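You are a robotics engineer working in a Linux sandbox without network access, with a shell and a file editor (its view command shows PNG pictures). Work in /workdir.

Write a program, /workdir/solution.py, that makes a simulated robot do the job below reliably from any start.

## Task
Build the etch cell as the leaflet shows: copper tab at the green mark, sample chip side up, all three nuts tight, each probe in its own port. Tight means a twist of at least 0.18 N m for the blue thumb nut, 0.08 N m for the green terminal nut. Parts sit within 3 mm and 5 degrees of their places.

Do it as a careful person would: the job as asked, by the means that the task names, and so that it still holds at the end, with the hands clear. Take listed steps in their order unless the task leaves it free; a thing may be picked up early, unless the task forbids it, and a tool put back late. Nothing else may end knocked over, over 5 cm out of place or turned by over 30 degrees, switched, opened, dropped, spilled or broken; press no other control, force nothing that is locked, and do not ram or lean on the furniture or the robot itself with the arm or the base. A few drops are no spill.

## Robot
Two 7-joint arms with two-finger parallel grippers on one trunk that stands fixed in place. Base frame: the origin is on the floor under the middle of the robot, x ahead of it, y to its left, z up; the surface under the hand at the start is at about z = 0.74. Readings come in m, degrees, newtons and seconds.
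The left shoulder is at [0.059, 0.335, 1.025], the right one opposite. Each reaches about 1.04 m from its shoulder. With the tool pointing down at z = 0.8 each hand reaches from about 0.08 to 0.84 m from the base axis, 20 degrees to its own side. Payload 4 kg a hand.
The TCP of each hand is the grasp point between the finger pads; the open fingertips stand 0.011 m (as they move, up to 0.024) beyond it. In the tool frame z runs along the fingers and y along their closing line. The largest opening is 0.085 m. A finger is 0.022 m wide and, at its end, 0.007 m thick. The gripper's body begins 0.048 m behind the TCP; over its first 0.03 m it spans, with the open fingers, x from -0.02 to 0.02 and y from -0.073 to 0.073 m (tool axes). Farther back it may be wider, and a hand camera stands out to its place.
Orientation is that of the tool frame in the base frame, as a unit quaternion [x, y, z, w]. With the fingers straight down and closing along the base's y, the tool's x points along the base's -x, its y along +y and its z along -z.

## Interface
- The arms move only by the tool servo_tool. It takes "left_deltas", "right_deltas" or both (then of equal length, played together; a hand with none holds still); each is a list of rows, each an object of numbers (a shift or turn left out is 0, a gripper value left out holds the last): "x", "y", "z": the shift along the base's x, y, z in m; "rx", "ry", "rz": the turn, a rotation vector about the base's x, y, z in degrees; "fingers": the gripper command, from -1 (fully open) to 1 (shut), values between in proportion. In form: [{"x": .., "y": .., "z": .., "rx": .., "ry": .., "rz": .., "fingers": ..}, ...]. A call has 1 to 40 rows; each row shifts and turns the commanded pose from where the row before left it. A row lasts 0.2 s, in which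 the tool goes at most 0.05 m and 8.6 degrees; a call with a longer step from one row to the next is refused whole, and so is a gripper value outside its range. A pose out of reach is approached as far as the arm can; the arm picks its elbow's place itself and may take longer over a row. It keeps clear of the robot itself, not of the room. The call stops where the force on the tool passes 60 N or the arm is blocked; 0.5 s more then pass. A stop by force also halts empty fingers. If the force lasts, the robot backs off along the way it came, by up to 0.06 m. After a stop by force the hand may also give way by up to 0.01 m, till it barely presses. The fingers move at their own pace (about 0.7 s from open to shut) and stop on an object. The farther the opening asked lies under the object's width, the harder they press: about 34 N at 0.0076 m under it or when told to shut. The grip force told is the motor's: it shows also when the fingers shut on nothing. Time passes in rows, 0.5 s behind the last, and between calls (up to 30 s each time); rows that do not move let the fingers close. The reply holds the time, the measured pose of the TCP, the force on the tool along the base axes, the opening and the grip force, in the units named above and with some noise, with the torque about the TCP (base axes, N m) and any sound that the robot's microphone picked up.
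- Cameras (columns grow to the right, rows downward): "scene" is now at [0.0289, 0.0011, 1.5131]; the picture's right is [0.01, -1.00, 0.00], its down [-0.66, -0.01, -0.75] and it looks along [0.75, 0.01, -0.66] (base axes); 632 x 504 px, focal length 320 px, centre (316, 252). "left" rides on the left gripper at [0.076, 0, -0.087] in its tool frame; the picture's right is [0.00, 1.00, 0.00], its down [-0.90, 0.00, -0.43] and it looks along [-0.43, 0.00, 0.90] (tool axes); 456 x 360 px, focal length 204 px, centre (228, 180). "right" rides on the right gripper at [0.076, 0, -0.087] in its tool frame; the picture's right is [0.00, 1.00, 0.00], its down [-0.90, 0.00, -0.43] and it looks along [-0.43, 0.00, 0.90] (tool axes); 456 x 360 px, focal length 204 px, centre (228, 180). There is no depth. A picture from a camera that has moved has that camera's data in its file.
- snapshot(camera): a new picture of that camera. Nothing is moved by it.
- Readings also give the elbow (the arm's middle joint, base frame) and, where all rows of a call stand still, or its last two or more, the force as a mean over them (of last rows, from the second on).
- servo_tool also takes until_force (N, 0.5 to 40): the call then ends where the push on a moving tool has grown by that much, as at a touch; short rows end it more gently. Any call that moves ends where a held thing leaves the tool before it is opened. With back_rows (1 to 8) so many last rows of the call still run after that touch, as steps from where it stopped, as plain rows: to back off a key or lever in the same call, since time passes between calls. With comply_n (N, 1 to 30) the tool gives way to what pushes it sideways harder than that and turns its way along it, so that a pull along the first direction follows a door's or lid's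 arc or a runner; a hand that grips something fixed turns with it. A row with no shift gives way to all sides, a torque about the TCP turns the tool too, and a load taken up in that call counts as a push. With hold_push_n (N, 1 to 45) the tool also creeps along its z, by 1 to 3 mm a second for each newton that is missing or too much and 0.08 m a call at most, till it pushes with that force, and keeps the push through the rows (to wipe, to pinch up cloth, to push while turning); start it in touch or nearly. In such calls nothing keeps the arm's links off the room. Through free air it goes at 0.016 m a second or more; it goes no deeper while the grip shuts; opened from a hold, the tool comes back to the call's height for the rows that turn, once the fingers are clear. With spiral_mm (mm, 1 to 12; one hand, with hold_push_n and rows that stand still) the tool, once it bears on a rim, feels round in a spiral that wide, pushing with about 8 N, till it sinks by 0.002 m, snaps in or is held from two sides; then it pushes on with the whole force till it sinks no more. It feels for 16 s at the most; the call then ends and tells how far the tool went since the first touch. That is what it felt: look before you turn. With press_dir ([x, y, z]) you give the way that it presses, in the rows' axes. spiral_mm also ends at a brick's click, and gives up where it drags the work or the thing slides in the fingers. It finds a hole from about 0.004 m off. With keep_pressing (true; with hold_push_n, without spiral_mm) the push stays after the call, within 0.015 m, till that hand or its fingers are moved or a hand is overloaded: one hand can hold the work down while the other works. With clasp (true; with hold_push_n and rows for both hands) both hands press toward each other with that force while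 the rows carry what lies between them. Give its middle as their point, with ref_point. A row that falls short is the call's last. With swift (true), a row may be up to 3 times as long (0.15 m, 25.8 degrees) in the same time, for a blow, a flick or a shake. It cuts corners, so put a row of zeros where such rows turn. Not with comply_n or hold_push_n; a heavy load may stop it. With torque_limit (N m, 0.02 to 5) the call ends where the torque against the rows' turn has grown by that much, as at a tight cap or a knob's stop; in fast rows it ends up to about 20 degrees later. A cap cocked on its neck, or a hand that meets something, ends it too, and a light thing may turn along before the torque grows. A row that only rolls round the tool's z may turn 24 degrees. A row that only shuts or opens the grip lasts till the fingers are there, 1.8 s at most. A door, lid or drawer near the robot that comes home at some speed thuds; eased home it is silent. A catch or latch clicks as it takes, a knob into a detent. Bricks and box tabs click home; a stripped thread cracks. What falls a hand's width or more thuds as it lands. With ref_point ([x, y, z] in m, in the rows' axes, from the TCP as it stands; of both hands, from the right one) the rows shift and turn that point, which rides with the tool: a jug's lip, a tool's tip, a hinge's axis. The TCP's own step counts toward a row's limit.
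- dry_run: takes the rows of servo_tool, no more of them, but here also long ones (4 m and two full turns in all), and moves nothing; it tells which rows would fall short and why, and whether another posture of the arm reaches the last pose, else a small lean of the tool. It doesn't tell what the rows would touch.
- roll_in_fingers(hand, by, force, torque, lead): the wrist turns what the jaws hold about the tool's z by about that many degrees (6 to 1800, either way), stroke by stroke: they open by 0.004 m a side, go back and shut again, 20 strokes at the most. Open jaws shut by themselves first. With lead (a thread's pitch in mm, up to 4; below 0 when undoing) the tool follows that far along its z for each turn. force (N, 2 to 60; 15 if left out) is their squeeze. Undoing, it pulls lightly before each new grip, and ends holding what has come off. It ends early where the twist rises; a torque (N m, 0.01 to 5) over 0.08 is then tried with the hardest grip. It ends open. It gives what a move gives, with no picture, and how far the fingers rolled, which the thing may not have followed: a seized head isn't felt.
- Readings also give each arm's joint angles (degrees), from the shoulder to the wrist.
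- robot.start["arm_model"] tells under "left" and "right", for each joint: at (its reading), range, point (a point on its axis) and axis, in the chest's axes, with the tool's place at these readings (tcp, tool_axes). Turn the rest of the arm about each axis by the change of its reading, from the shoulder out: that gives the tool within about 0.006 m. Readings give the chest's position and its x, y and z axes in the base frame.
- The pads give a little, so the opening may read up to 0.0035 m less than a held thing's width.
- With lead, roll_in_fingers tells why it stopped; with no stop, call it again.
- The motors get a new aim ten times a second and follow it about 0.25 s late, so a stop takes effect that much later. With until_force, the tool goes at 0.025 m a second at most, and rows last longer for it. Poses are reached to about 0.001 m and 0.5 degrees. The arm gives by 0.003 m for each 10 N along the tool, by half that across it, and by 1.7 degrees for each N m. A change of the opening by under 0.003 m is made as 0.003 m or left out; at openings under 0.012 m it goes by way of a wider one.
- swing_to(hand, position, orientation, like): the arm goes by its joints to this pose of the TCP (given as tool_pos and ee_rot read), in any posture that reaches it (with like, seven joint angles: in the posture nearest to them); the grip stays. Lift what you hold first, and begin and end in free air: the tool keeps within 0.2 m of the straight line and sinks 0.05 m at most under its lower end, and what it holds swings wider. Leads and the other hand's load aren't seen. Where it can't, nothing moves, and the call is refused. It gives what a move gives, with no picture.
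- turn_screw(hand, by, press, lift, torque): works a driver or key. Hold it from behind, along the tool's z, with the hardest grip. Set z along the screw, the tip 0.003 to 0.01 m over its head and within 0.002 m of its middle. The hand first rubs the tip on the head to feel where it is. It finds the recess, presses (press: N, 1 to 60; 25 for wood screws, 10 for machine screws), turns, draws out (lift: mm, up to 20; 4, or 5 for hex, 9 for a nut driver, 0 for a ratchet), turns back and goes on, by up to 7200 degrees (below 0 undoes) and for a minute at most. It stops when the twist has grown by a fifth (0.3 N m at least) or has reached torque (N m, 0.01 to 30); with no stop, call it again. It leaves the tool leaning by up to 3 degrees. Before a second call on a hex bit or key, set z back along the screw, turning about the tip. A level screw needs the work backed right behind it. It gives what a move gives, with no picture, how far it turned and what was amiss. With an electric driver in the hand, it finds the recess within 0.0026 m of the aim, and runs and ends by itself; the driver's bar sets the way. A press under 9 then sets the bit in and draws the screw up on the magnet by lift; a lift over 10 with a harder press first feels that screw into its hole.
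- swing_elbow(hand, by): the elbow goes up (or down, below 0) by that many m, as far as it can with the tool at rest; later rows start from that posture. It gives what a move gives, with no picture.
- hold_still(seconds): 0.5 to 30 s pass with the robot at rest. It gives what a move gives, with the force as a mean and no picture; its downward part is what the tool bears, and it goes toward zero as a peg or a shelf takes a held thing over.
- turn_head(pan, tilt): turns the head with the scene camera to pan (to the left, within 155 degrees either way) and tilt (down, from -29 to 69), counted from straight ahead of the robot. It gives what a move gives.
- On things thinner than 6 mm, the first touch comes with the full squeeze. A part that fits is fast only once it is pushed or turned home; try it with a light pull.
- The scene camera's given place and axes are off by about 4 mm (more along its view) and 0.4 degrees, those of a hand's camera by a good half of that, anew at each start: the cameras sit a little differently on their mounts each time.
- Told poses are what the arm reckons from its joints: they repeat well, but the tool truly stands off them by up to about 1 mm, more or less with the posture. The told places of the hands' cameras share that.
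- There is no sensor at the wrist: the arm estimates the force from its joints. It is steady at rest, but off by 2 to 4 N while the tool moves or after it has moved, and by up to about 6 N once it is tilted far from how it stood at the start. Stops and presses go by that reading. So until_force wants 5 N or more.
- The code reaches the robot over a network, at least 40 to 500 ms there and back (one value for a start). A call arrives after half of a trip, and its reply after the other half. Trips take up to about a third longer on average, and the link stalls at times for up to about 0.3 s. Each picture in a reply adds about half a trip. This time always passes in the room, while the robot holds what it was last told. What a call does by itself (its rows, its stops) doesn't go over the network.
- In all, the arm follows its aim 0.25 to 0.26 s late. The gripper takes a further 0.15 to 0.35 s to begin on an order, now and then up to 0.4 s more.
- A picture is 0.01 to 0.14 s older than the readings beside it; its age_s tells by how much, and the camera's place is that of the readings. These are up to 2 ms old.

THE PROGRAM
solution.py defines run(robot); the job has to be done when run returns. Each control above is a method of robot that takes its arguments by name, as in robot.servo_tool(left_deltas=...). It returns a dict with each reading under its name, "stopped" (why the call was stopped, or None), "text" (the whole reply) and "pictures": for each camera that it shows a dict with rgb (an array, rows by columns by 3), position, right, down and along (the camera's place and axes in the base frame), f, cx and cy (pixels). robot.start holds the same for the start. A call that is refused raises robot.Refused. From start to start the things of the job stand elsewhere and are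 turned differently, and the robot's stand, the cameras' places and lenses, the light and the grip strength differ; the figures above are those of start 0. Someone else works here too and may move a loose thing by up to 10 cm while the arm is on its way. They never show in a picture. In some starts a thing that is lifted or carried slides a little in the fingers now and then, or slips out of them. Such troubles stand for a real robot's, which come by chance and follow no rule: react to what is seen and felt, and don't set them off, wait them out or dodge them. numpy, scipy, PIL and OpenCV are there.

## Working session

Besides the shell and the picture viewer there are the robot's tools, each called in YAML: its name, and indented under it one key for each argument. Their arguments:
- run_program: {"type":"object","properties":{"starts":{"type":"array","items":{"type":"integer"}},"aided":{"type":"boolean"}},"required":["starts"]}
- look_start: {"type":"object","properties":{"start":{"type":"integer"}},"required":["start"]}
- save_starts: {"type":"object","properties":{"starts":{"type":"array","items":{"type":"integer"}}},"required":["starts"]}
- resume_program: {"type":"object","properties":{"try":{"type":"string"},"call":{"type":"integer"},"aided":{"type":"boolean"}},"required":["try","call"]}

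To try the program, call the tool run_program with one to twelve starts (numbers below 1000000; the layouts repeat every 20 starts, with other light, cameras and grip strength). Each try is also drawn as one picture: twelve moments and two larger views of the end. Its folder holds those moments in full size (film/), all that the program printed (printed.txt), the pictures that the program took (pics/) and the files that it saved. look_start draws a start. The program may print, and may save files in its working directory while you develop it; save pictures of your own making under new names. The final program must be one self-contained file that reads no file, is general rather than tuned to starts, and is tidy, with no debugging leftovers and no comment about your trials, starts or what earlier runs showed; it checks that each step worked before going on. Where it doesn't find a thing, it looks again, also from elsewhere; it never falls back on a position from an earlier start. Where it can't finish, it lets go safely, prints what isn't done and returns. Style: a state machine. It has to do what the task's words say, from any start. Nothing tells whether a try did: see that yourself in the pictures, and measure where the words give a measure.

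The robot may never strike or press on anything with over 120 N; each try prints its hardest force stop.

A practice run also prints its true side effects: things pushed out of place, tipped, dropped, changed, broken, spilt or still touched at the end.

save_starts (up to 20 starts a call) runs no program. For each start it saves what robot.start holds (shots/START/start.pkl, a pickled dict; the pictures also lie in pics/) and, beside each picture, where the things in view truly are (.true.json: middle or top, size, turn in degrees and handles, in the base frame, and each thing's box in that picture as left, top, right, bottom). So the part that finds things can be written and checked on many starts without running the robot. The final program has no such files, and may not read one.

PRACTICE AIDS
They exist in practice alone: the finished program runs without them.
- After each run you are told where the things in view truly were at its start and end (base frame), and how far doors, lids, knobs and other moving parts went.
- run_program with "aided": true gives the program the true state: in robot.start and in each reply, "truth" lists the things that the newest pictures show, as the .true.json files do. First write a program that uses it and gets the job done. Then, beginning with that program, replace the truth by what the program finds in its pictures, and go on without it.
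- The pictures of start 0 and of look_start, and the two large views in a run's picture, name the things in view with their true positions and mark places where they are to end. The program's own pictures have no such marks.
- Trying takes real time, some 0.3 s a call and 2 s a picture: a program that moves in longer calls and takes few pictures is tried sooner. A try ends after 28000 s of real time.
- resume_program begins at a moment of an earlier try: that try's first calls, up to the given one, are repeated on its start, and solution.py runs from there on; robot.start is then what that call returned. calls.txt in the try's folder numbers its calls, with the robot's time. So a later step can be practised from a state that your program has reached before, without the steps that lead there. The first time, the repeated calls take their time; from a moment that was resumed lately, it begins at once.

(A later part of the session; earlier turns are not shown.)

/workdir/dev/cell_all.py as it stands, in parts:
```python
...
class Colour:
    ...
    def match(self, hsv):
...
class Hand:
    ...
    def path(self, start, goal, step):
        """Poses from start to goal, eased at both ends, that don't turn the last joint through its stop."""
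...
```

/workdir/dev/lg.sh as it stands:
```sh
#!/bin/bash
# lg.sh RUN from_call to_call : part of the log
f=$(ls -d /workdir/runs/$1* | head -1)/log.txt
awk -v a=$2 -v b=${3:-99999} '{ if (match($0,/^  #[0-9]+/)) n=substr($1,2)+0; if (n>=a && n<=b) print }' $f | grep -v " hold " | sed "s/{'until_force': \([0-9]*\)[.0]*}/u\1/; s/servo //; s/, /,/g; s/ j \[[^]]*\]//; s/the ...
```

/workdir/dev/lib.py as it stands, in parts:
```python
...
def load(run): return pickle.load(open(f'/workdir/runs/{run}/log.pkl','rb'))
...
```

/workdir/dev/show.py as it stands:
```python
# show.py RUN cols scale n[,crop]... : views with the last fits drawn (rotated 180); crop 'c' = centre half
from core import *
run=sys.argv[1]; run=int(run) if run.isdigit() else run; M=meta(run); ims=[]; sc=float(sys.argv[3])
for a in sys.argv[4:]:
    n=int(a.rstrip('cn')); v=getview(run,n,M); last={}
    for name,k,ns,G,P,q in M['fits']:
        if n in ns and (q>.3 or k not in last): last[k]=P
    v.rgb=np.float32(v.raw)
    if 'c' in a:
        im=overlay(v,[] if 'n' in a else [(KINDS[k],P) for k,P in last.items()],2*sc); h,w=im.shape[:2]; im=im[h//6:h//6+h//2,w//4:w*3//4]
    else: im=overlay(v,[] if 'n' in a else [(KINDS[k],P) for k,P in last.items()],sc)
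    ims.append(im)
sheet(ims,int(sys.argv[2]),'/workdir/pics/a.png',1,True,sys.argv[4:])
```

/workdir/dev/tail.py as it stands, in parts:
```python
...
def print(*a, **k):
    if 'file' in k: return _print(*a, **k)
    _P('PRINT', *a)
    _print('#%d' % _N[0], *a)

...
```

```bash
cd /workdir/dev; ./lg.sh 028_start163 53 150 190 | grep -v "edge base" | head -150
```

```text
  #54 t135 swing r n0  pos [420.0,-519.9,979.7] F [1.2,1.9,0.9] open 85.1 gf 0 
  #55 t136 l n1  pos [420.3,520.3,980.4] F [-1.5,-0.8,3.0] open 85.1 gf 0 
  #56 t139 l n14  pos [605.1,267.1,890.4] F [0.7,1.7,3.1] open 85.1 gf 0 
  #59 t145 l n17  pos [594.0,261.3,890.3] F [0.6,-0.4,1.5] open 85.1 gf 0 
    edge copper plate [58,61] q0.90 [596.1 271.0 756.2 y-93.4 t0.0] d(-0.07 -0.03 0.19 | 0.0 0.0 0.0)
    edge copper plate [58,61] q0.92 [596.1 271.1 756.4 y-93.4 t0.8] d(-0.14 -0.01 0.41 | 0.8 -0.1 0.0)
    edge copper plate [58,61] q0.92 [596.1 271.1 756.4 y-93.4 t0.8] d(-0.07 0.02 0.22 | 0.8 -0.1 -0.0)
== CHOOSE copper plate call 61 real 258
  #62 dry every row is in reach
== PICK copper plate call 62 real 259
    plan left seat grip (27.00 -0.00 -23.22 | -0.0 -0.0 -180.0) take [597.6 298.0 779.2 y86.6 t0.0] leave [654.7 -12.5 784.2 y89.7 t0.0]
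  #63 t149 l n1  pos [594.0,261.2,890.3] F [0.7,-0.4,1.5] open 46.4 gf 0 
  #64 t151 l n6  pos [597.4,298.2,811.3] F [-0.6,-0.5,1.2] open 46.4 gf 0 
    edge copper plate [66] q0.91 [596.3 271.7 756.0 y-93.3 t0.0] d(-0.61 0.27 0.00 | 0.0 -0.0 0.1)
  #67 t154 l n7 u7 pos [597.3,298.4,783.4] F [-0.1,-0.1,3.3] open 46.4 gf 0 
  #68 t156 l n4 u7 pos [597.7,298.1,778.8] F [-1.5,0.4,2.4] open 46.4 gf 0 
  #69 t158 l n1  pos [597.7,298.2,778.9] F [-1.8,0.5,2.1] open 35.9 gf 20 
  #70 t160 l n7  pos [597.5,298.3,833.9] F [-0.6,-0.2,-2.4] open 35.9 gf 20 
    edge copper plate [72] q1.00 [595.9 271.6 810.2 y-93.3 t0.4] d(-0.03 0.07 -0.41 | -0.0 0.2 0.1)
== ALIGN copper plate call 72 real 276
  #73 t167 l n21  pos [654.8,-12.7,868.9] F [0.1,-0.3,-2.9] open 35.9 gf 20 
    edge copper plate [75] q0.99 [654.8 -39.6 846.5 y-90.5 t0.3] d(-0.08 -0.02 -0.33 | -0.1 0.3 -0.0)
  #76 t170 l n6 u7 pos [655.1,-12.6,847.3] F [0.3,0.4,-3.8] open 35.9 gf 20 
== INSERT copper plate call 78 real 291
  #79 t174 l n11 u7 pos [655.1,-12.0,839.1] F [-0.9,1.2,-0.3] open 35.9 gf 20 STOP stopped in row 10 (left hand): force
    edge copper plate [81] q0.97 [655.4 -39.2 815.7 y-90.1 t0.5] d(-0.12 0.01 -0.34 | 0.1 0.6 0.0)
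  #82 t178 l n5 u25 pos [654.4,-13.1,851.6] F [0.6,0.4,-2.5] open 35.9 gf 20 
== ALIGN copper plate call 82 real 301
  #83 t179 l n4  pos [654.6,-12.8,870.4] F [-1.0,0.7,-0.6] open 35.9 gf 20 
    edge copper plate [85] q0.99 [654.7 -39.8 845.6 y-90.0 t0.8] d(0.03 0.00 -0.39 | -0.4 0.7 0.0)
  #86 t183 l n6 u7 pos [655.1,-12.2,847.1] F [-0.7,-0.6,-2.4] open 35.9 gf 19 
== INSERT copper plate call 88 real 312
  #89 t187 l n11 u7 pos [654.8,-11.5,834.0] F [-1.2,4.0,0.1] open 35.9 gf 20 
    edge copper plate [91] q0.99 [655.1 -38.7 810.3 y-90.0 t0.5] d(-0.03 -0.01 0.02 | 0.3 0.4 -0.0)
  #92 t191 l n16 u9 pos [654.9,-11.4,821.2] F [-1.1,3.3,-2.1] open 35.9 gf 20 STOP stopped in row 8 (left hand): force
  #93 t194 l n11 u25 pos [654.5,-12.7,850.9] F [-1.1,1.1,-2.2] open 35.9 gf 19 
== ALIGN copper plate call 93 real 328
  #94 t196 l n5  pos [654.6,-12.4,869.9] F [-1.4,0.2,-1.2] open 35.9 gf 20 
    edge copper plate [96] q0.96 [654.7 -39.5 844.8 y-90.1 t2.5] d(-0.23 -0.01 -1.36 | 0.0 2.7 -0.1)
  #97 t199 l n6 u7 pos [654.7,-11.1,847.0] F [0.0,-0.1,-2.2] open 35.9 gf 20 
== INSERT copper plate call 99 real 339
  #100 t204 l n11 u7 pos [654.9,-10.6,838.2] F [0.3,0.1,-2.0] open 35.9 gf 20 STOP stopped in row 11 (left hand): force
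    edge copper plate [102] q0.98 [655.3 -38.8 815.3 y-90.1 t0.7] d(-0.06 0.02 -0.30 | 0.4 0.7 0.1)
  #103 t207 l n5 u25 pos [655.1,-11.3,851.9] F [-0.2,0.9,-1.8] open 35.9 gf 20 
== ALIGN copper plate call 103 real 349
  #104 t209 l n5  pos [654.5,-11.6,872.7] F [-0.4,-0.9,-2.6] open 35.9 gf 20 
    edge copper plate [106] q0.99 [654.9 -39.5 847.8 y-89.8 t0.9] d(-0.03 0.04 -0.36 | 0.3 0.8 0.0)
  #107 t213 l n7 u7 pos [654.8,-11.7,848.2] F [0.1,-0.3,-1.4] open 35.9 gf 19 
== INSERT copper plate call 109 real 359
  #110 t218 l n11 u7 pos [654.7,-10.6,839.0] F [0.4,1.7,-0.5] open 35.9 gf 20 STOP stopped in row 11 (left hand): force
    edge copper plate [112] q1.00 [654.9 -38.9 815.2 y-89.9 t0.8] d(-0.02 -0.06 -0.16 | 0.0 0.5 -0.0)
  #113 t221 l n5 u25 pos [654.7,-12.0,851.7] F [2.0,-0.1,-3.2] open 35.9 gf 20 
PRINT copper plate: it does not go in
== RECOVER copper plate call 113 real 369
  #114 t226 l n25  pos [597.0,299.6,834.7] F [0.8,-0.2,-2.8] open 35.9 gf 20 
  #115 t231 l n17 u7 pos [597.8,299.4,785.2] F [-0.1,0.5,-2.9] open 35.9 gf 20 
  #116 t233 l n6 u7 pos [597.5,299.9,779.7] F [0.2,1.7,-0.3] open 35.9 gf 20 
  #117 t234 l n1  pos [597.6,299.9,780.1] F [0.7,0.7,2.0] open 45.6 gf 0 
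  #118 t235 l n4 u7 pos [597.5,299.4,792.7] F [0.0,-0.4,1.2] open 45.6 gf 0 
  #119 t237 l n4  pos [597.6,299.2,869.8] F [0.7,-1.7,0.9] open 45.6 gf 0 
== NEXT_STEP copper plate call 119 real 388
== LOCATE copper plate call 119 real 388
  #120 t239 l n1  pos [597.6,299.1,869.9] F [0.8,-1.8,1.2] open 85.1 gf 0 
  #121 t244 l n20  pos [606.0,270.5,890.8] F [0.3,-1.1,2.0] open 85.1 gf 0 
  #124 t249 l n17  pos [597.8,261.9,890.6] F [0.5,-1.1,1.6] open 85.1 gf 0 
    edge copper plate [123,126] q0.87 [596.4 271.0 756.4 y-93.2 t0.0] d(0.41 0.28 0.22 | 0.0 0.0 -0.1)
    edge copper plate [123,126] q0.87 [596.4 271.0 756.5 y-93.2 t0.2] d(0.39 0.30 0.31 | 0.1 -0.0 -0.1)
    edge copper plate [123,126] q0.87 [596.4 271.0 756.5 y-93.2 t0.2] d(-0.02 0.02 0.09 | 0.2 -0.1 0.0)
== CHOOSE copper plate call 126 real 398
  #127 dry every row is in reach
== PICK copper plate call 127 real 399
    plan left seat grip (27.00 -0.00 -23.22 | -0.0 -0.0 -180.0) take [597.9 298.0 779.2 y86.8 t0.0] leave [654.8 -12.5 784.3 y89.9 t0.0]
  #128 t253 l n1  pos [597.9,261.7,890.7] F [0.4,-1.2,1.5] open 46.4 gf 0 
  #129 t255 l n7  pos [598.0,297.2,810.7] F [1.5,0.6,1.2] open 46.4 gf 0 
    edge copper plate [131] q0.88 [596.4 271.9 756.0 y-93.1 t0.0] d(-0.82 -0.01 0.00 | -0.0 -0.0 0.1)
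  #132 t259 l n7 u7 pos [597.6,298.3,783.7] F [0.0,0.9,2.1] open 46.4 gf 0 
  #133 t260 l n4 u7 pos [598.0,298.2,779.4] F [-0.1,-0.3,1.3] open 46.4 gf 0 
  #134 t262 l n1  pos [598.0,298.2,779.6] F [0.2,-0.4,1.2] open 35.9 gf 20 
  #135 t264 l n7  pos [598.4,299.5,834.8] F [-0.4,0.0,-3.0] open 35.9 gf 20 
    edge copper plate [137] q1.00 [596.8 272.7 810.4 y-93.1 t0.5] d(0.04 -0.01 -0.31 | -0.2 0.3 -0.0)
== ALIGN copper plate call 137 real 412
  #138 t271 l n21  pos [654.2,-13.5,870.4] F [-1.5,0.4,-1.3] open 35.9 gf 20 
    edge copper plate [140] q1.00 [654.2 -39.3 846.7 y-90.5 t0.3] d(-0.02 -0.03 -0.16 | -0.2 0.2 -0.0)
  #141 t274 l n6 u7 pos [655.1,-12.5,847.4] F [-0.3,0.6,-0.6] open 35.9 gf 20 
== INSERT copper plate call 143 real 424
  #144 t279 l n11 u7 pos [654.9,-11.7,833.3] F [-0.5,-0.8,-1.9] open 35.9 gf 20 
    edge copper plate [146] q0.93 [654.9 -38.9 810.5 y-90.0 t0.2] d(0.03 0.00 0.13 | -0.0 -0.0 -0.0)
  #147 t283 l n16 u9 pos [655.1,-11.9,821.4] F [-1.0,0.1,-1.7] open 35.9 gf 20 STOP stopped in row 9 (left hand): force
  #148 t286 l n11 u25 pos [654.9,-12.7,851.8] F [0.5,-0.4,-2.1] open 35.9 gf 20 
== ALIGN copper plate call 148 real 436
  #149 t288 l n4  pos [654.6,-12.8,870.2] F [0.5,0.4,-2.0] open 35.9 gf 20 
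    edge copper plate [151] q0.99 [654.8 -39.3 845.2 y-90.0 t2.0] d(-0.45 0.04 -1.30 | -0.1 2.1 0.0)
```

```bash
cd /workdir/dev; ./lg.sh 028_start163 148 200 190 | head -90; ./lg.sh 028_start163 70 92 190 | grep "edge base"; python3 - <<'E'
import pickle
for n in (78,81,88,91,146,151):
    t=pickle.load(open('/workdir/runs/028_start163/views/%03d.tru'%n,'rb'))
    print(n,[(x['name'][:8],x['centre'],x['yaw'],x['tilt'],x['foot_top_z']) for x in t if 'copper' in x['name'] or 'base' in x['name']])
E
```

```text
  #148 t286 l n11 u25 pos [654.9,-12.7,851.8] F [0.5,-0.4,-2.1] open 35.9 gf 20 
== ALIGN copper plate call 148 real 436
  #149 t288 l n4  pos [654.6,-12.8,870.2] F [0.5,0.4,-2.0] open 35.9 gf 20 
    edge copper plate [151] q0.99 [654.8 -39.3 845.2 y-90.0 t2.0] d(-0.45 0.04 -1.30 | -0.1 2.1 0.0)
    edge base [151] q0.96 [654.7 -39.5 739.9 y-90.1 t0.0] d(0.00 -0.28 -0.13 | 0.0 0.0 -0.0)
    edge base [151] q0.96 [654.7 -39.5 739.9 y-90.1 t0.0] d(0.00 -0.28 -0.13 | 0.0 0.0 -0.0)
  #152 t291 l n6 u7 pos [654.1,-12.3,848.8] F [-0.6,-0.2,-1.8] open 35.9 gf 20 
    edge base [154] q0.95 [655.0 -39.5 740.1 y-90.1 t0.0] d(-0.00 0.26 0.07 | 0.0 0.0 -0.0)
== INSERT copper plate call 154 real 444
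  #155 t296 l n11 u7 pos [654.7,-11.4,839.5] F [1.1,0.9,-1.5] open 35.9 gf 20 STOP stopped in row 11 (left hand): force
    edge copper plate [157] q1.00 [654.8 -39.1 815.0 y-90.1 t0.7] d(0.19 -0.04 -0.22 | -0.2 0.7 -0.0)
  #158 t299 l n5 u25 pos [654.5,-12.4,853.4] F [0.0,0.1,-1.3] open 35.9 gf 20 
== ALIGN copper plate call 158 real 452
  #159 t301 l n4  pos [654.2,-12.3,870.7] F [1.0,-0.1,-2.8] open 35.9 gf 20 
    edge copper plate [161] q0.99 [654.5 -39.9 846.4 y-90.0 t0.7] d(0.09 -0.02 -0.25 | -0.3 0.7 0.0)
    edge base [161] q0.95 [654.7 -39.5 740.0 y-90.1 t0.0] d(-0.00 -0.34 0.04 | 0.0 0.0 0.0)
    edge base [161] q0.96 [654.7 -39.5 740.0 y-90.1 t0.0] d(0.00 -0.34 0.04 | 0.0 0.0 0.0)
  #162 t304 l n6 u7 pos [654.7,-11.5,847.9] F [-1.1,-0.8,-1.8] open 35.9 gf 20 
    edge base [164] q0.93 [655.0 -39.5 740.0 y-90.1 t0.0] d(0.00 0.33 -0.03 | 0.0 0.0 -0.0)
== INSERT copper plate call 164 real 459
  #165 t309 l n11 u7 pos [654.6,-11.1,834.9] F [0.4,3.0,-1.2] open 35.9 gf 21 
    edge copper plate [167] q1.00 [654.9 -39.0 810.6 y-90.1 t0.5] d(0.07 -0.00 -0.21 | 0.0 0.4 -0.0)
  #168 t313 l n16 u9 pos [654.4,-11.2,821.7] F [-0.5,-0.1,-2.2] open 35.9 gf 20 STOP stopped in row 9 (left hand): force
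  #169 t316 l n11 u25 pos [655.0,-12.4,852.2] F [-0.9,1.0,-2.0] open 35.9 gf 20 
== ALIGN copper plate call 169 real 471
  #170 t317 l n5  pos [654.6,-11.9,872.0] F [-1.2,-1.3,-3.5] open 35.9 gf 20 
    edge copper plate [172] q0.99 [654.9 -39.8 847.2 y-90.0 t1.3] d(-0.09 0.02 -0.63 | -0.0 1.3 0.0)
    edge base [172] q0.97 [654.9 -39.5 739.9 y-90.1 t0.0] d(-0.00 -0.09 -0.09 | 0.0 0.0 0.0)
    edge base [172] q0.97 [654.9 -39.5 739.9 y-90.1 t0.0] d(-0.00 -0.09 -0.10 | 0.0 0.0 0.0)
  #173 t321 l n6 u7 pos [654.5,-11.1,847.7] F [0.7,0.8,-3.4] open 35.9 gf 20 
    edge base [175] q0.92 [654.8 -39.5 739.8 y-90.1 t0.0] d(-0.00 -0.10 -0.19 | 0.0 0.0 -0.0)
== INSERT copper plate call 175 real 478
  #176 t325 l n11 u7 pos [655.2,-10.5,834.4] F [1.2,-0.6,-3.3] open 35.9 gf 20 
    edge copper plate [178] q0.97 [654.7 -38.9 810.7 y-89.9 t0.2] d(-0.01 -0.03 0.05 | 0.3 0.0 0.0)
  #179 t331 l n16 u9 pos [654.8,-10.4,788.3] F [0.0,0.7,-2.1] open 35.9 gf 19 
  #180 t333 l n4 u7 pos [654.8,-10.9,786.0] F [0.4,1.5,0.4] open 35.9 gf 20 
  #181 t334 l n1  pos [654.7,-11.8,785.6] F [0.7,0.5,2.1] open 45.6 gf 0 
  #182 t335 l n4 u7 pos [654.9,-11.5,798.2] F [-0.7,-0.3,-0.5] open 45.6 gf 0 
== CHECK copper plate call 182 real 493
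  #183 t337 l n4  pos [654.0,-11.9,869.6] F [-0.9,0.1,0.7] open 45.6 gf 0 
  #184 t338 l n1  pos [654.2,-11.5,869.5] F [-0.8,0.4,1.0] open 85.1 gf 0 
  #185 t342 l n14  pos [662.8,-44.2,870.6] F [0.1,0.3,1.6] open 85.1 gf 0 
  #188 t348 l n17  pos [652.2,-48.9,870.6] F [-1.4,0.0,0.6] open 85.1 gf 0 
    edge base [190] q1.00 [654.8 -38.3 740.1 y-90.0 t0.0] d(-1.29 0.03 0.09 | 0.0 0.0 0.1)
    edge base [190] q1.00 [654.8 -38.3 740.1 y-90.0 t0.0] d(-1.29 0.03 0.09 | 0.0 0.0 0.1)
    edge copper plate [187,190] q0.85 [654.9 -39.1 761.8 y-90.2 t0.1] d(0.82 0.12 0.75 | 0.1 -0.0 -0.2)
== NEXT_STEP copper plate call 190 real 503
== LOCATE beige sample plate call 190 real 503
  #191 t350 l n1  pos [652.2,-48.9,870.4] F [-1.4,-0.1,0.5] open 85.1 gf 0 
  #192 t355 l n18  pos [682.4,263.7,885.6] F [-0.9,-0.9,0.8] open 85.1 gf 0 
  #195 t360 l n16  pos [671.0,256.2,886.3] F [-0.4,-1.3,1.9] open 85.1 gf 0 
    edge beige sample plate [194,197] q0.88 [673.1 266.4 756.9 y86.7 t0.0] d(0.01 0.12 0.90 | 0.0 0.0 0.1)
    edge beige sample plate [194,197] q0.88 [673.1 266.4 756.9 y86.7 t0.2] d(0.00 0.10 0.90 | -0.2 -0.0 0.1)
    edge beige sample plate [194,197] q0.88 [673.1 266.4 756.9 y86.7 t0.2] d(-0.01 -0.02 -0.00 | -0.2 -0.0 -0.0)
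== CHOOSE beige sample plate call 197 real 513
  #198 dry every row is in reach
== PICK beige sample plate call 198 real 514
    plan left seat grip (-1.52 0.00 -22.42 | 0.0 5.0 0.0) take [673.2 267.9 778.4 y86.7 t5.0] leave [654.8 -36.7 788.5 y90.0 t5.0]
  #199 t364 l n1  pos [671.2,256.3,886.3] F [-0.5,-1.2,2.0] open 58.3 gf 0 
  #200 t366 l n7  pos [672.9,267.8,809.9] F [-2.5,0.1,0.3] open 58.3 gf 0 
    edge base [75] q0.99 [654.8 -39.5 739.7 y-90.0 t0.0] d(-0.00 0.23 -0.25 | 0.0 0.0 0.2)
    edge base [75] q0.99 [654.8 -39.5 739.8 y-90.0 t0.0] d(-0.00 0.23 -0.25 | 0.0 0.0 0.2)
    edge base [78] q0.91 [654.9 -39.5 740.1 y-90.1 t0.0] d(0.00 0.13 0.09 | 0.0 0.0 -0.0)
    edge base [85] q0.94 [654.7 -39.5 739.7 y-90.0 t0.0] d(0.00 -0.22 -0.27 | 0.0 0.0 0.0)
    edge base [85] q0.94 [654.7 -39.5 739.7 y-90.0 t0.0] d(0.00 -0.22 -0.27 | 0.0 0.0 0.0)
    edge base [88] q0.92 [655.0 -39.5 739.7 y-90.1 t0.0] d(0.00 0.27 -0.26 | 0.0 0.0 -0.0)
78 [('etch cel', [0.654, -0.038, 0.779], -90.0, 0, [0.74, 0.818]), ('copper c', [0.63, -0.04, 0.833], -90.0, 0, [0.823, 0.844])]
81 [('etch cel', [0.654, -0.038, 0.779], -90.0, 0, [0.74, 0.818]), ('copper c', [0.63, -0.04, 0.826], -90.0, 0, [0.816, 0.836])]
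88 [('etch cel', [0.654, -0.038, 0.779], -90.0, 0, [0.74, 0.818]), ('copper c', [0.63, -0.04, 0.833], -90.0, 1, [0.822, 0.845])]
91 [('etch cel', [0.654, -0.038, 0.779], -90.0, 0, [0.74, 0.818]), ('copper c', [0.63, -0.039, 0.82], -90.0, 1, [0.809, 0.831])]
146 [('etch cel', [0.654, -0.038, 0.779], -90.0, 0, [0.74, 0.818]), ('copper c', [0.63, -0.039, 0.82], -90.0, 1, [0.809, 0.831])]
151 [('etch cel', [0.654, -0.038, 0.779], -90.0, 0, [0.74, 0.818]), ('copper c', [0.63, -0.04, 0.855], -90.0, 2, [0.843, 0.867])]
```

```bash
cd /workdir/dev; cat > bx.py <<'E'
import re,glob,os,sys,numpy as np
rows=[]
for f in sorted(glob.glob('/workdir/runs/02[1-9]*/log.txt')):
    last=None; ins=None; st=''; tries=0; grip=''; seenx=0
    for line in open(f):
        m=re.match(r'== (\w+) (.*) call (\d+)',line)
        if m:
            st,kind=m[1],m[2]
            if st=='INSERT': ins=last; tries+=1; sx=seenx
            if st=='PICK': seenx=0
            if st=='NEXT_STEP' and ins is None: tries=0
        m=re.match(r'    plan (\w+) seat grip \(([-\d.]+) .*\| (.*)\) take',line)
        if m: grip=m[1][0]+' '+m[2]+' '+m[3]
        m=re.match(r'    edge base \[.*?\] q([\d.]+) \[([-\d.]+) ([-\d.]+) [-\d.]+ y([-\d.]+).*d\(([-\d.]+)',line)
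        if m and float(m[1])>.72:
            last=np.array([float(m[2]),float(m[3])]); 
            if st=='ALIGN' and abs(float(m[5]))>0.015: seenx=1
            if st=='CHECK' and ins is not None:
                a=np.radians(float(m[4])); d=last-ins
                rows.append((os.path.basename(os.path.dirname(f)),kind,grip,tries,sx,d@[np.cos(a),np.sin(a)],d@[-np.sin(a),np.cos(a)])); ins=None; tries=0
import collections
G=collections.defaultdict(list)
for r in rows: G[r[1],r[4]].append(r)
for k,v in sorted(G.items()):
    a=np.array([r[5:] for r in v]); t=np.array([r[3] for r in v])
    print(k,len(v),'mean',a.mean(0).round(2),'sd',a.std(0).round(2),'max',abs(a).max(0).round(2),'tries',dict(collections.Counter(t.tolist())))
for r in rows:
    if r[3]>1: print(r[:5],np.round(r[5:],2))
E
python3 bx.py
```

```text
('beige sample plate', 1) 51 mean [ 0.06 -0.05] sd [0.2  0.19] max [0.5  0.51] tries {1: 50, 2: 1}
('black probe', 0) 5 mean [-0.05 -0.04] sd [0.15 0.3 ] max [0.24 0.41] tries {1: 5}
('black probe', 1) 24 mean [-0.1  -0.01] sd [0.22 0.2 ] max [0.5 0.4] tries {1: 24}
('black seal plate', 0) 1 mean [-0.22 -0.18] sd [0. 0.] max [0.22 0.18] tries {1: 1}
('black seal plate', 1) 46 mean [ 0.05 -0.06] sd [0.18 0.16] max [0.5  0.38] tries {1: 45, 2: 1}
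('blue probe', 0) 2 mean [-0.15 -0.15] sd [0.05 0.15] max [0.2 0.3] tries {1: 2}
('blue probe', 1) 29 mean [-0.07 -0.12] sd [0.29 0.27] max [0.8 0.6] tries {1: 29}
('blue thumb nut', 1) 41 mean [-0.02 -0.11] sd [0.29 0.18] max [0.7  0.72] tries {1: 39, 3: 1, 2: 1}
('copper plate', 0) 42 mean [-0.24 -0.08] sd [0.6  0.14] max [1.4  0.35] tries {3: 1, 1: 38, 4: 1, 8: 1, 2: 1}
('copper plate', 1) 8 mean [-0.01  0.08] sd [0.18 0.23] max [0.29 0.33] tries {1: 7, 2: 1}
('green terminal nut', 1) 20 mean [ 0.07 -1.35] sd [0.25 0.51] max [0.41 2.21] tries {1: 20}
('grey lid', 1) 41 mean [ 0.09 -0.09] sd [0.22 0.19] max [0.54 0.43] tries {1: 20, 4: 14, 3: 4, 6: 2, 8: 1}
('orange ring', 1) 88 mean [-0.18  0.  ] sd [0.31 0.23] max [1.43 0.76] tries {1: 87, 2: 1}
('purple chip sample', 1) 48 mean [-0.11 -0.08] sd [0.73 0.17] max [4.6 0.4] tries {1: 48}
('red probe', 0) 4 mean [-0.54 -0.03] sd [0.55 0.17] max [1.48 0.24] tries {9: 1, 1: 3}
('red probe', 1) 33 mean [-0.31 -0.13] sd [0.65 0.27] max [3.4  0.71] tries {1: 30, 2: 1, 4: 1, 5: 1}
('white cell body', 1) 46 mean [ 0.07 -0.05] sd [0.18 0.21] max [0.47 0.6 ] tries {1: 46}
('yellow probe', 0) 4 mean [-0.01  0.32] sd [0.14 0.08] max [0.24 0.4 ] tries {2: 1, 1: 3}
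('yellow probe', 1) 31 mean [-0.    0.02] sd [0.26 0.31] max [0.81 1.22] tries {1: 30, 2: 1}
('021_start40', 'copper plate', 'l 27.00 -0.0 -0.0 -180.0', 3, 0) [-0.7   0.19]
('021_start45', 'orange ring', 'l -0.00 0.0 0.0 0.0', 2, 1) [ 0.42 -0.16]
('021_start48', 'blue thumb nut', 'r -0.00 0.0 0.0 0.0', 3, 1) [-0.59 -0.24]
('021_start49', 'red probe', 'r -1.21 0.0 5.0 0.0', 2, 1) [-0.2 -0.2]
('022_start72', 'blue thumb nut', 'l -0.00 0.0 0.0 0.0', 2, 1) [-0.01 -0.1 ]
('022_start79', 'copper plate', 'l 27.00 -0.0 -0.0 -180.0', 4, 0) [-1.    0.04]
('024_start120', 'grey lid', 'r -0.00 -0.0 -0.0 -180.0', 4, 1) [0.2 0. ]
('024_start121', 'grey lid', 'r -0.00 -0.0 -0.0 -180.0', 3, 1) [ 0.5 -0. ]
('024_start121', 'red probe', 'r -2.41 0.0 10.0 0.0', 4, 1) [-0.4 -0.2]
('024_start125', 'grey lid', 'r -0.00 -0.0 -0.0 -180.0', 3, 1) [ 0.23 -0.28]
('024_start127', 'grey lid', 'r 2.35 11.8 0.0 -179.6', 4, 1) [ 0.01 -0.1 ]
('024_start131', 'grey lid', 'r -0.00 -0.0 -0.0 -180.0', 3, 1) [-0.2  0.1]
('024_start133', 'grey lid', 'r -0.00 -0.0 -0.0 -180.0', 4, 1) [ 0.11 -0.09]
('024_start137', 'grey lid', 'r 3.21 15.7 0.0 -179.3', 6, 1) [0. 0.]
('024_start137', 'red probe', 'r -3.59 0.0 15.0 0.0', 5, 1) [-0.43 -0.36]
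('026_start141', 'grey lid', 'r 0.75 3.9 0.0 -180.0', 4, 1) [ 0.2 -0.2]
('026_start143', 'grey lid', 'r -0.00 -0.0 -0.0 -180.0', 4, 1) [ 0.1 -0.2]
('026_start146', 'black seal plate', 'l -26.76 0.0 7.5 0.0', 2, 1) [ 0.5 -0.1]
('026_start146', 'grey lid', 'r -0.00 -0.0 -0.0 -180.0', 4, 1) [-0.2  0. ]
('026_start146', 'yellow probe', 'r 19.58 0.0 -55.0 0.0', 2, 0) [0.1 0.3]
('026_start149', 'grey lid', 'r -0.00 -0.0 -0.0 -180.0', 4, 1) [-0.2 -0.1]
('026_start152', 'grey lid', 'r -0.00 -0.0 -0.0 -180.0', 4, 1) [0.31 0.18]
('026_start152', 'red probe', 'r -19.99 0.0 65.0 0.0', 9, 0) [-0.29  0.22]
('026_start153', 'grey lid', 'r -0.00 -0.0 -0.0 -180.0', 4, 1) [-0.37 -0.43]
('026_start156', 'grey lid', 'r -0.00 -0.0 -0.0 -180.0', 4, 1) [0.1 0.2]
('026_start156', 'yellow probe', 'r -19.06 0.0 50.0 0.0', 2, 1) [0.3 0.2]
('028_start161', 'grey lid', 'r 0.75 3.9 0.0 -180.0', 6, 1) [-0.1 -0.2]
('028_start163', 'copper plate', 'l 27.00 -0.0 -0.0 -180.0', 8, 0) [-1.2  0. ]
('028_start163', 'grey lid', 'r -0.00 -0.0 -0.0 -180.0', 4, 1) [ 0.1 -0.4]
('028_start165', 'grey lid', 'r -0.00 -0.0 -0.0 -180.0', 8, 1) [ 0.42 -0.16]
('028_start167', 'beige sample plate', 'l -0.00 0.0 0.0 0.0', 2, 1) [-0.08 -0.21]
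('028_start167', 'grey lid', 'l -0.75 0.0 2.5 0.0', 3, 1) [0.08 0.21]
('028_start169', 'copper plate', 'l -24.11 11.8 0.0 -179.6', 2, 1) [0.1 0.3]
('028_start169', 'grey lid', 'r -0.00 -0.0 -0.0 -180.0', 4, 1) [-0.3  0.1]
('028_start171', 'grey lid', 'r 24.00 -0.0 -0.0 -180.0', 4, 1) [ 0.1 -0.2]
('028_start173', 'copper plate', 'l 27.00 -0.0 -0.0 -180.0', 2, 0) [-0.01  0.1 ]
('028_start173', 'grey lid', 'r -0.00 -0.0 -0.0 -180.0', 4, 1) [-0.19 -0.12]
```

```bash
cd /workdir/dev; for s in 72 75; do f=../runs/022_start$s/log.txt; awk '/== ALIGN green/{p=1} /== NEXT_STEP green/{p=0} p' $f | grep -E "^==|edge|^  #.*(roll|STOP)" | cut -c1-170 | head -30; done; grep -E "base" ../runs/022_start72/printed.txt | head
```

```text
== ALIGN green terminal nut call 578 real 2453
    edge green terminal nut [581] q1.00 [602.1 -39.0 852.0 y-0.0 t0.0] d(-0.12 -0.01 0.00 | -0.0 -0.0 -0.0)
    edge base [581] q0.99 [661.9 -33.9 740.2 y-85.7 t0.0] d(-0.06 1.69 0.17 | 0.0 0.0 0.1)
    edge base [581] q0.99 [662.0 -33.9 740.2 y-85.7 t0.0] d(-0.06 1.70 0.17 | 0.0 0.0 0.1)
    edge copper plate [581] q1.00 [662.2 -34.4 761.2 y-85.7 t0.0] d(0.05 -0.00 0.00 | 0.0 0.0 -0.0)
    edge base [584] q0.96 [661.9 -33.7 740.2 y-85.7 t0.0] d(-0.21 -0.04 0.21 | 0.0 0.0 -0.0)
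    edge copper plate [584] q0.00 [662.1 -34.2 761.2 y-85.7 t0.0] d(0.00 0.00 0.00 | 0.0 0.0 0.0)
== INSERT green terminal nut call 584 real 2472
  #585 t1344 servo r n11 {'until_force': 7.0} pos [604.8, -38.6, 801.8] F [1.5, -0.9, 1.0] open 22.1 gf 24 j [3, 72, -69, 63, 64, 80, 118] STOP stopped in row 11 (right h
    edge green terminal nut [587] q1.00 [604.3 -38.6 772.6 y-0.0 t0.0] d(-0.05 0.01 -0.00 | -0.0 0.0 0.0)
== TIGHTEN green terminal nut call 588 real 2496
  #620 t1426 servo r n5 {'torque_limit': 0.16} pos [604.3, -38.7, 800.0] F [1.8, -1.6, -0.1] open 21.6 gf 18 j [3, 72, -69, 63, 65, 80, 120] STOP stopped in row 4 (right 
  #623 t1436 roll_ r n0 {'by': 33, 'lead': 1.0, 'torque': 0.16} pos [604.5, -38.8, 800.2] F [1.2, -1.1, 0.8] open 31.7 gf 0 j [6, 67, -56, 63, 52, 73, 110]  yaw -12 tq 0.
  #625 t1440 servo r n5 {'torque_limit': 0.16} pos [605.7, -38.6, 800.6] F [2.3, -0.3, 0.6] open 21.1 gf 18 j [5, 68, -59, 63, 56, 74, 136] STOP stopped in row 3 (right h
  #628 t1449 roll_ r n0 {'by': 33, 'lead': 1.0, 'torque': 0.16} pos [604.7, -38.4, 800.1] F [2.0, -1.2, -0.4] open 31.7 gf 0 j [8, 64, -47, 63, 44, 70, 114]  yaw -12 tq 0
  #640 t1479 servo r n5 {'torque_limit': 0.16} pos [604.3, -39.0, 800.0] F [1.1, -0.2, 0.0] open 22.1 gf 18 j [7, 65, -50, 63, 48, 71, 135] STOP stopped in row 3 (right h
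  #643 t1487 roll_ r n0 {'by': 33, 'lead': 1.0, 'torque': 0.16} pos [604.8, -38.8, 800.2] F [0.9, -0.9, -0.4] open 32.9 gf 0 j [10, 62, -41, 63, 39, 67, 116]  yaw -12 tq 
  #649 t1501 servo r n5 {'torque_limit': 0.16} pos [604.4, -38.7, 799.2] F [1.5, -1.2, -0.1] open 21.6 gf 19 j [10, 62, -43, 63, 40, 67, 127] STOP stopped in row 5 (right
  #652 t1510 roll_ r n0 {'by': 33, 'lead': 1.0, 'torque': 0.16} pos [604.8, -38.8, 799.3] F [2.5, -1.2, 1.0] open 32.4 gf 0 j [12, 60, -37, 63, 35, 65, 119]  yaw -12 tq 0
  #656 t1519 servo r n5 {'torque_limit': 0.16} pos [605.4, -38.3, 799.4] F [3.1, -1.0, -0.3] open 22.1 gf 18 j [10, 62, -41, 63, 39, 67, 144] STOP stopped in row 3 (right
  #659 t1528 roll_ r n0 {'by': 33, 'lead': 1.0, 'torque': 0.16} pos [604.7, -38.9, 799.6] F [2.6, -1.5, 0.8] open 32.9 gf 0 j [13, 60, -34, 63, 33, 65, 120]  yaw -12 tq 0
  #661 t1532 servo r n5 {'torque_limit': 0.16} pos [604.9, -38.8, 798.4] F [2.2, -0.6, 0.8] open 22.1 gf 18 j [11, 61, -38, 63, 36, 66, 137] STOP stopped in row 3 (right 
  #664 t1541 roll_ r n0 {'by': 33, 'lead': 1.0, 'torque': 0.16} pos [604.9, -39.0, 799.1] F [2.0, -0.4, 0.2] open 32.4 gf 0 j [13, 60, -34, 63, 32, 65, 121]  yaw -12 tq 0
  #668 t1551 servo r n5 {'torque_limit': 0.16} pos [605.1, -38.7, 799.2] F [1.6, -1.1, 0.9] open 21.6 gf 18 j [11, 61, -39, 63, 37, 66, 146] STOP stopped in row 2 (right 
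  #671 t1559 roll_ r n0 {'by': 33, 'lead': 1.0, 'torque': 0.16} pos [605.2, -39.0, 799.5] F [1.5, -0.9, -0.2] open 32.9 gf 0 j [13, 59, -33, 63, 32, 65, 120]  yaw -12 tq 
  #679 t1579 servo r n5 {'torque_limit': 0.16} pos [604.6, -38.5, 798.8] F [2.0, -1.6, 0.3] open 21.1 gf 18 j [12, 60, -36, 63, 35, 65, 137] STOP stopped in row 3 (right 
  #682 t1587 roll_ r n0 {'by': 33, 'lead': 1.0, 'torque': 0.16} pos [604.6, -38.7, 798.5] F [2.8, -1.8, 1.1] open 32.9 gf 0 j [13, 59, -33, 64, 31, 64, 121]  yaw -12 tq 0
  #684 t1592 servo r n5 {'torque_limit': 0.16} pos [604.5, -38.8, 798.9] F [2.1, -1.7, 1.0] open 21.6 gf 18 j [11, 61, -39, 63, 37, 66, 148] STOP stopped in row 2 (right 
  #687 t1600 roll_ r n0 {'by': 33, 'lead': 1.0, 'torque': 0.16} pos [604.5, -38.7, 798.4] F [1.7, -0.4, 0.3] open 32.9 gf 0 j [13, 59, -32, 63, 31, 64, 121]  yaw -12 tq 0
  #691 t1609 servo r n5 {'torque_limit': 0.16} pos [605.5, -38.6, 798.5] F [2.0, 0.0, 0.0] open 21.6 gf 18 j [11, 61, -38, 63, 36, 66, 146] STOP stopped in row 3 (right h
== ALIGN green terminal nut call 491 real 2251
    edge green terminal nut [494] q1.00 [575.4 -34.5 852.5 y0.1 t0.3] d(-0.09 -0.01 0.00 | 0.0 0.0 0.0)
    edge base [494] q0.94 [635.5 -32.8 740.2 y-90.3 t0.0] d(-1.17 1.77 0.19 | 0.0 0.0 -0.3)
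    edge base [494] q0.93 [635.5 -32.8 740.2 y-90.3 t0.0] d(-1.18 1.76 0.20 | 0.0 0.0 -0.3)
    edge copper plate [494] q1.00 [635.7 -33.6 761.2 y-90.5 t0.0] d(0.09 -0.00 0.00 | 0.0 0.0 -0.1)
    edge base [497] q0.93 [635.9 -32.7 740.3 y-90.2 t0.0] d(-0.07 0.45 0.31 | 0.0 0.0 0.1)
    edge copper plate [497] q0.00 [636.2 -33.5 761.3 y-90.4 t0.0] d(0.00 0.00 0.00 | 0.0 0.0 0.0)
    edge base [500] q0.98 [635.6 -32.9 740.3 y-90.3 t0.0] d(0.20 -0.33 0.31 | 0.0 0.0 -0.1)
    edge copper plate [500] q0.00 [635.8 -33.7 761.3 y-90.5 t0.0] d(-0.00 0.00 0.00 | 0.0 0.0 0.0)
    edge base [503] q0.99 [635.5 -32.8 740.3 y-90.2 t0.0] d(-0.13 -0.05 0.27 | 0.0 0.0 0.1)
    edge copper plate [503] q0.00 [635.8 -33.6 761.3 y-90.4 t0.0] d(-0.00 0.00 0.00 | 0.0 0.0 0.0)
== INSERT green terminal nut call 503 real 2282
    edge green terminal nut [506] q1.00 [578.2 -33.3 773.6 y0.1 t0.3] d(0.04 -0.05 -0.00 | 0.0 0.0 -0.0)
  #507 t1137 servo l n4 {'until_force': 7.0} pos [577.9, -33.5, 799.5] F [-0.6, 1.8, 0.4] open 20.8 gf 36 j [17, 65, -46, 58, 44, 71, 121] STOP stopped in row 3 (left han
== TIGHTEN green terminal nut call 507 real 2306
  #509 t1141 servo l n5 {'torque_limit': 0.16} pos [577.0, -33.2, 799.2] F [-0.9, 1.1, 0.8] open 21.5 gf 17 j [17, 64, -45, 59, 43, 70, 120] STOP stopped in row 3 (left h
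  #512 t1150 roll_ l n0 {'by': 35, 'lead': 1.0, 'torque': 0.16} pos [577.9, -33.4, 799.5] F [-1.6, -0.4, -0.1] open 32.3 gf 0 j [16, 65, -48, 59, 45, 72, 138]  yaw -18 tq
  #516 t1160 servo l n5 {'torque_limit': 0.16} pos [577.6, -33.5, 799.0] F [-0.7, 0.3, 0.1] open 21.1 gf 21 j [18, 65, -45, 58, 42, 71, 123] STOP stopped in row 4 (left h
  #519 t1169 roll_ l n0 {'by': 35, 'lead': 1.0, 'torque': 0.16} pos [577.8, -33.2, 799.1] F [-1.1, 0.3, -0.1] open 32.7 gf 0 j [18, 64, -44, 58, 41, 70, 140]  yaw -18 tq 
  #523 t1179 servo l n5 {'torque_limit': 0.16} pos [578.1, -33.5, 799.3] F [0.3, 1.9, 0.1] open 20.5 gf 1 j [19, 63, -38, 59, 37, 68, 121] STOP stopped in row 3 (left han
  #526 t1189 roll_ l n0 {'by': 35, 'lead': 1.0, 'torque': 0.16} pos [577.9, -33.3, 799.2] F [-0.3, 1.0, -0.3] open 32.3 gf 0 j [19, 63, -40, 58, 38, 69, 142]  yaw -18 tq 
  #540 t1221 servo l n5 {'torque_limit': 0.16} pos [578.0, -33.5, 799.0] F [-1.5, 2.5, 0.0] open 22.1 gf 17 j [21, 61, -33, 58, 31, 67, 114] STOP stopped in row 2 (left h
  #543 t1229 roll_ l n0 {'by': 35, 'lead': 1.0, 'torque': 0.16} pos [577.8, -33.2, 798.9] F [-1.3, 0.1, 0.2] open 32.7 gf 0 j [19, 63, -39, 59, 37, 69, 142]  yaw -18 tq 0
  #561 t1275 servo l n5 {'torque_limit': 0.16} pos [577.6, -33.4, 797.7] F [-1.4, 0.9, -0.5] open 22.1 gf 21 j [20, 62, -35, 58, 33, 68, 134] STOP stopped in row 5 (left 
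  #564 t1284 roll_ l n0 {'by': 35, 'lead': 1.0, 'torque': 0.16} pos [577.4, -33.3, 797.8] F [-0.8, 1.2, -0.3] open 31.7 gf 0 j [20, 62, -37, 59, 35, 68, 143]  yaw -18 tq 
  #568 t1294 servo l n5 {'torque_limit': 0.16} pos [577.8, -33.5, 797.7] F [-1.2, 2.0, -0.1] open 22.1 gf 16 j [21, 61, -33, 59, 32, 67, 128] STOP stopped in row 4 (left 
  #571 t1302 roll_ l n0 {'by': 35, 'lead': 1.0, 'torque': 0.16} pos [577.8, -33.5, 797.3] F [0.6, 1.1, -0.5] open 31.7 gf 0 j [20, 62, -37, 59, 35, 68, 143]  yaw -18 tq 0
  #591 t1351 servo l n5 {'torque_limit': 0.16} pos [577.8, -33.6, 796.4] F [-0.5, 0.4, -0.2] open 22.1 gf 17 j [22, 61, -31, 59, 29, 66, 122] STOP stopped in row 3 (left 
  #594 t1360 roll_ l n0 {'by': 35, 'lead': 1.0, 'torque': 0.16} pos [577.9, -33.6, 796.4] F [-0.5, 1.5, -1.1] open 32.0 gf 0 j [20, 62, -36, 59, 34, 67, 144]  yaw -18 tq 
  #600 t1376 servo l n5 {'torque_limit': 0.16} pos [577.8, -33.5, 796.6] F [-0.4, 1.6, -0.3] open 20.5 gf 1 j [20, 62, -35, 59, 34, 67, 144] STOP stopped in row 5 (left h
```

```bash
cd /workdir/dev; for s in 62 66 67 71 72 73 74 75 76 77; do f=../runs/022_start$s/log.txt; awk '/== CHECK green/{p=1} /== NEXT_STEP green/{p=0} p' $f | grep -E "edge" | cut -c1-130 | tail -3; done; grep -n "^== ALIGN green" ../runs/028_start171/log.txt; ./lg.sh 028_start171 563 578 150 | grep edge; python3 show.py 022_start72 2 2 581c 584c
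```

```text
    edge base [648] q0.90 [676.9 -36.0 739.9 y-85.3 t0.0] d(0.40 -0.72 -0.11 | 0.0 0.0 -0.2)
    edge copper plate [648] q0.00 [676.6 -35.2 760.9 y-85.3 t0.0] d(-0.00 -0.00 0.00 | 0.0 0.0 0.0)
    edge green terminal nut [645, 648] q0.99 [619.5 -40.2 766.5 y-85.3 t0.6] d(0.31 0.77 0.62 | -0.2 0.5 -0.0)
    edge base [767] q0.90 [669.8 -92.6 740.0 y-89.8 t0.0] d(0.36 -0.41 0.02 | 0.0 0.0 -0.0)
    edge copper plate [767] q0.00 [670.8 -92.8 761.0 y-89.7 t0.0] d(0.00 0.00 0.00 | 0.0 0.0 0.0)
    edge green terminal nut [764, 767] q0.96 [613.2 -93.2 767.1 y-89.7 t1.2] d(0.08 0.36 1.05 | -0.3 -1.2 0.0)
    edge base [700] q1.00 [658.7 25.7 739.7 y-96.2 t0.0] d(-0.15 -1.08 -0.33 | 0.0 0.0 -0.1)
    edge copper plate [700] q0.00 [658.9 25.4 760.7 y-96.3 t0.0] d(-0.00 0.00 0.00 | 0.0 0.0 0.0)
    edge green terminal nut [697, 700] q0.94 [601.8 31.7 767.2 y-96.4 t2.6] d(0.03 0.63 1.45 | -2.4 1.0 0.0)
    edge base [655] q0.95 [643.8 -25.1 739.6 y-90.7 t0.0] d(0.39 -0.80 -0.42 | 0.0 0.0 -0.1)
    edge copper plate [655] q0.00 [643.7 -25.7 760.6 y-91.0 t0.0] d(0.00 0.00 0.00 | 0.0 0.0 -0.0)
    edge green terminal nut [652, 655] q0.95 [586.9 -25.1 767.3 y-91.0 t0.6] d(0.39 1.16 1.76 | 0.3 0.5 0.0)
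    edge base [787] q1.00 [660.3 -34.1 740.1 y-85.7 t0.0] d(0.30 -1.67 0.13 | 0.0 0.0 -0.1)
    edge copper plate [787] q0.00 [660.5 -34.6 761.1 y-85.7 t0.0] d(0.00 0.00 0.00 | 0.0 0.0 -0.0)
    edge green terminal nut [784, 787] q0.94 [604.5 -39.3 766.2 y-85.7 t0.6] d(0.51 1.80 0.07 | -0.6 -0.1 -0.0)
    edge base [665] q1.00 [630.8 -76.6 740.2 y-94.3 t0.0] d(-0.15 -1.50 0.20 | 0.0 0.0 -0.0)
    edge copper plate [665] q0.00 [631.2 -76.8 761.2 y-94.6 t0.0] d(0.00 -0.00 0.00 | 0.0 0.0 -0.0)
    edge green terminal nut [662, 665] q0.88 [573.7 -72.4 766.5 y-94.6 t1.4] d(0.20 0.34 0.30 | -1.4 -0.2 -0.0)
    edge base [684] q0.96 [636.2 -68.4 739.9 y-90.7 t0.0] d(0.30 -0.98 -0.13 | 0.0 0.0 -0.1)
    edge copper plate [684] q0.00 [636.7 -67.9 760.9 y-91.1 t0.0] d(0.00 0.00 0.00 | 0.0 0.0 0.0)
    edge green terminal nut [681, 684] q0.88 [578.9 -66.9 767.5 y-91.1 t1.7] d(0.17 0.27 1.63 | -1.7 0.2 0.0)
    edge base [671] q0.90 [634.7 -32.6 739.9 y-90.4 t0.0] d(-0.12 -0.82 -0.12 | 0.0 0.0 -0.2)
    edge copper plate [671] q0.00 [635.0 -33.4 761.0 y-90.6 t0.0] d(0.00 -0.00 0.00 | 0.0 0.0 0.0)
    edge green terminal nut [668, 671] q0.91 [577.8 -32.9 767.8 y-90.6 t1.6] d(0.01 0.83 1.82 | -0.8 1.3 0.0)
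    edge base [682] q1.00 [647.1 -34.3 740.0 y-89.1 t0.0] d(0.17 -2.06 -0.01 | 0.0 0.0 0.0)
    edge copper plate [682] q0.00 [647.3 -34.2 761.0 y-89.1 t0.0] d(0.00 0.00 0.00 | 0.0 0.0 -0.0)
    edge green terminal nut [679, 682] q0.92 [590.9 -35.3 766.7 y-89.1 t2.2] d(0.20 1.53 0.68 | -2.0 0.9 0.0)
    edge base [691] q0.97 [658.8 72.9 739.7 y-84.8 t0.0] d(-0.19 -1.36 -0.28 | 0.0 0.0 -0.1)
    edge copper plate [691] q0.00 [658.3 73.2 760.7 y-84.8 t0.0] d(0.00 -0.00 0.00 | 0.0 0.0 0.0)
    edge green terminal nut [688, 691] q0.87 [601.5 68.1 766.9 y-84.9 t3.6] d(-0.01 0.95 1.15 | -3.5 1.0 -0.0)
966:== ALIGN green terminal nut call 568 real 1315
    edge green terminal nut [568] q1.00 [494.4 258.1 803.0 y105.3 t0.1] d(0.52 0.00 0.00 | -0.0 0.0 -0.0)
    edge green terminal nut [571] q1.00 [583.4 -23.2 851.9 y0.1 t0.5] d(-0.09 -0.01 -0.00 | -0.0 0.0 -0.0)
    edge base [571] q0.98 [643.5 -24.6 740.1 y-90.5 t0.0] d(0.03 1.16 0.09 | 0.0 0.0 0.1)
    edge base [571] q0.98 [643.5 -24.6 740.1 y-90.5 t0.0] d(0.03 1.15 0.09 | 0.0 0.0 0.1)
    edge copper plate [571] q1.00 [642.8 -24.2 761.1 y-90.5 t0.0] d(-0.25 -0.00 0.00 | 0.0 0.0 0.2)
    edge base [574] q0.95 [643.8 -24.5 740.5 y-90.5 t0.0] d(-0.15 0.29 0.46 | 0.0 0.0 -0.0)
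    edge copper plate [574] q0.00 [643.1 -24.1 761.5 y-90.5 t0.0] d(0.00 0.00 0.00 | 0.0 0.0 0.0)
    edge green terminal nut [577] q1.00 [585.9 -23.7 774.0 y0.1 t0.2] d(0.08 -0.03 -0.00 | 0.0 0.0 0.0)
```

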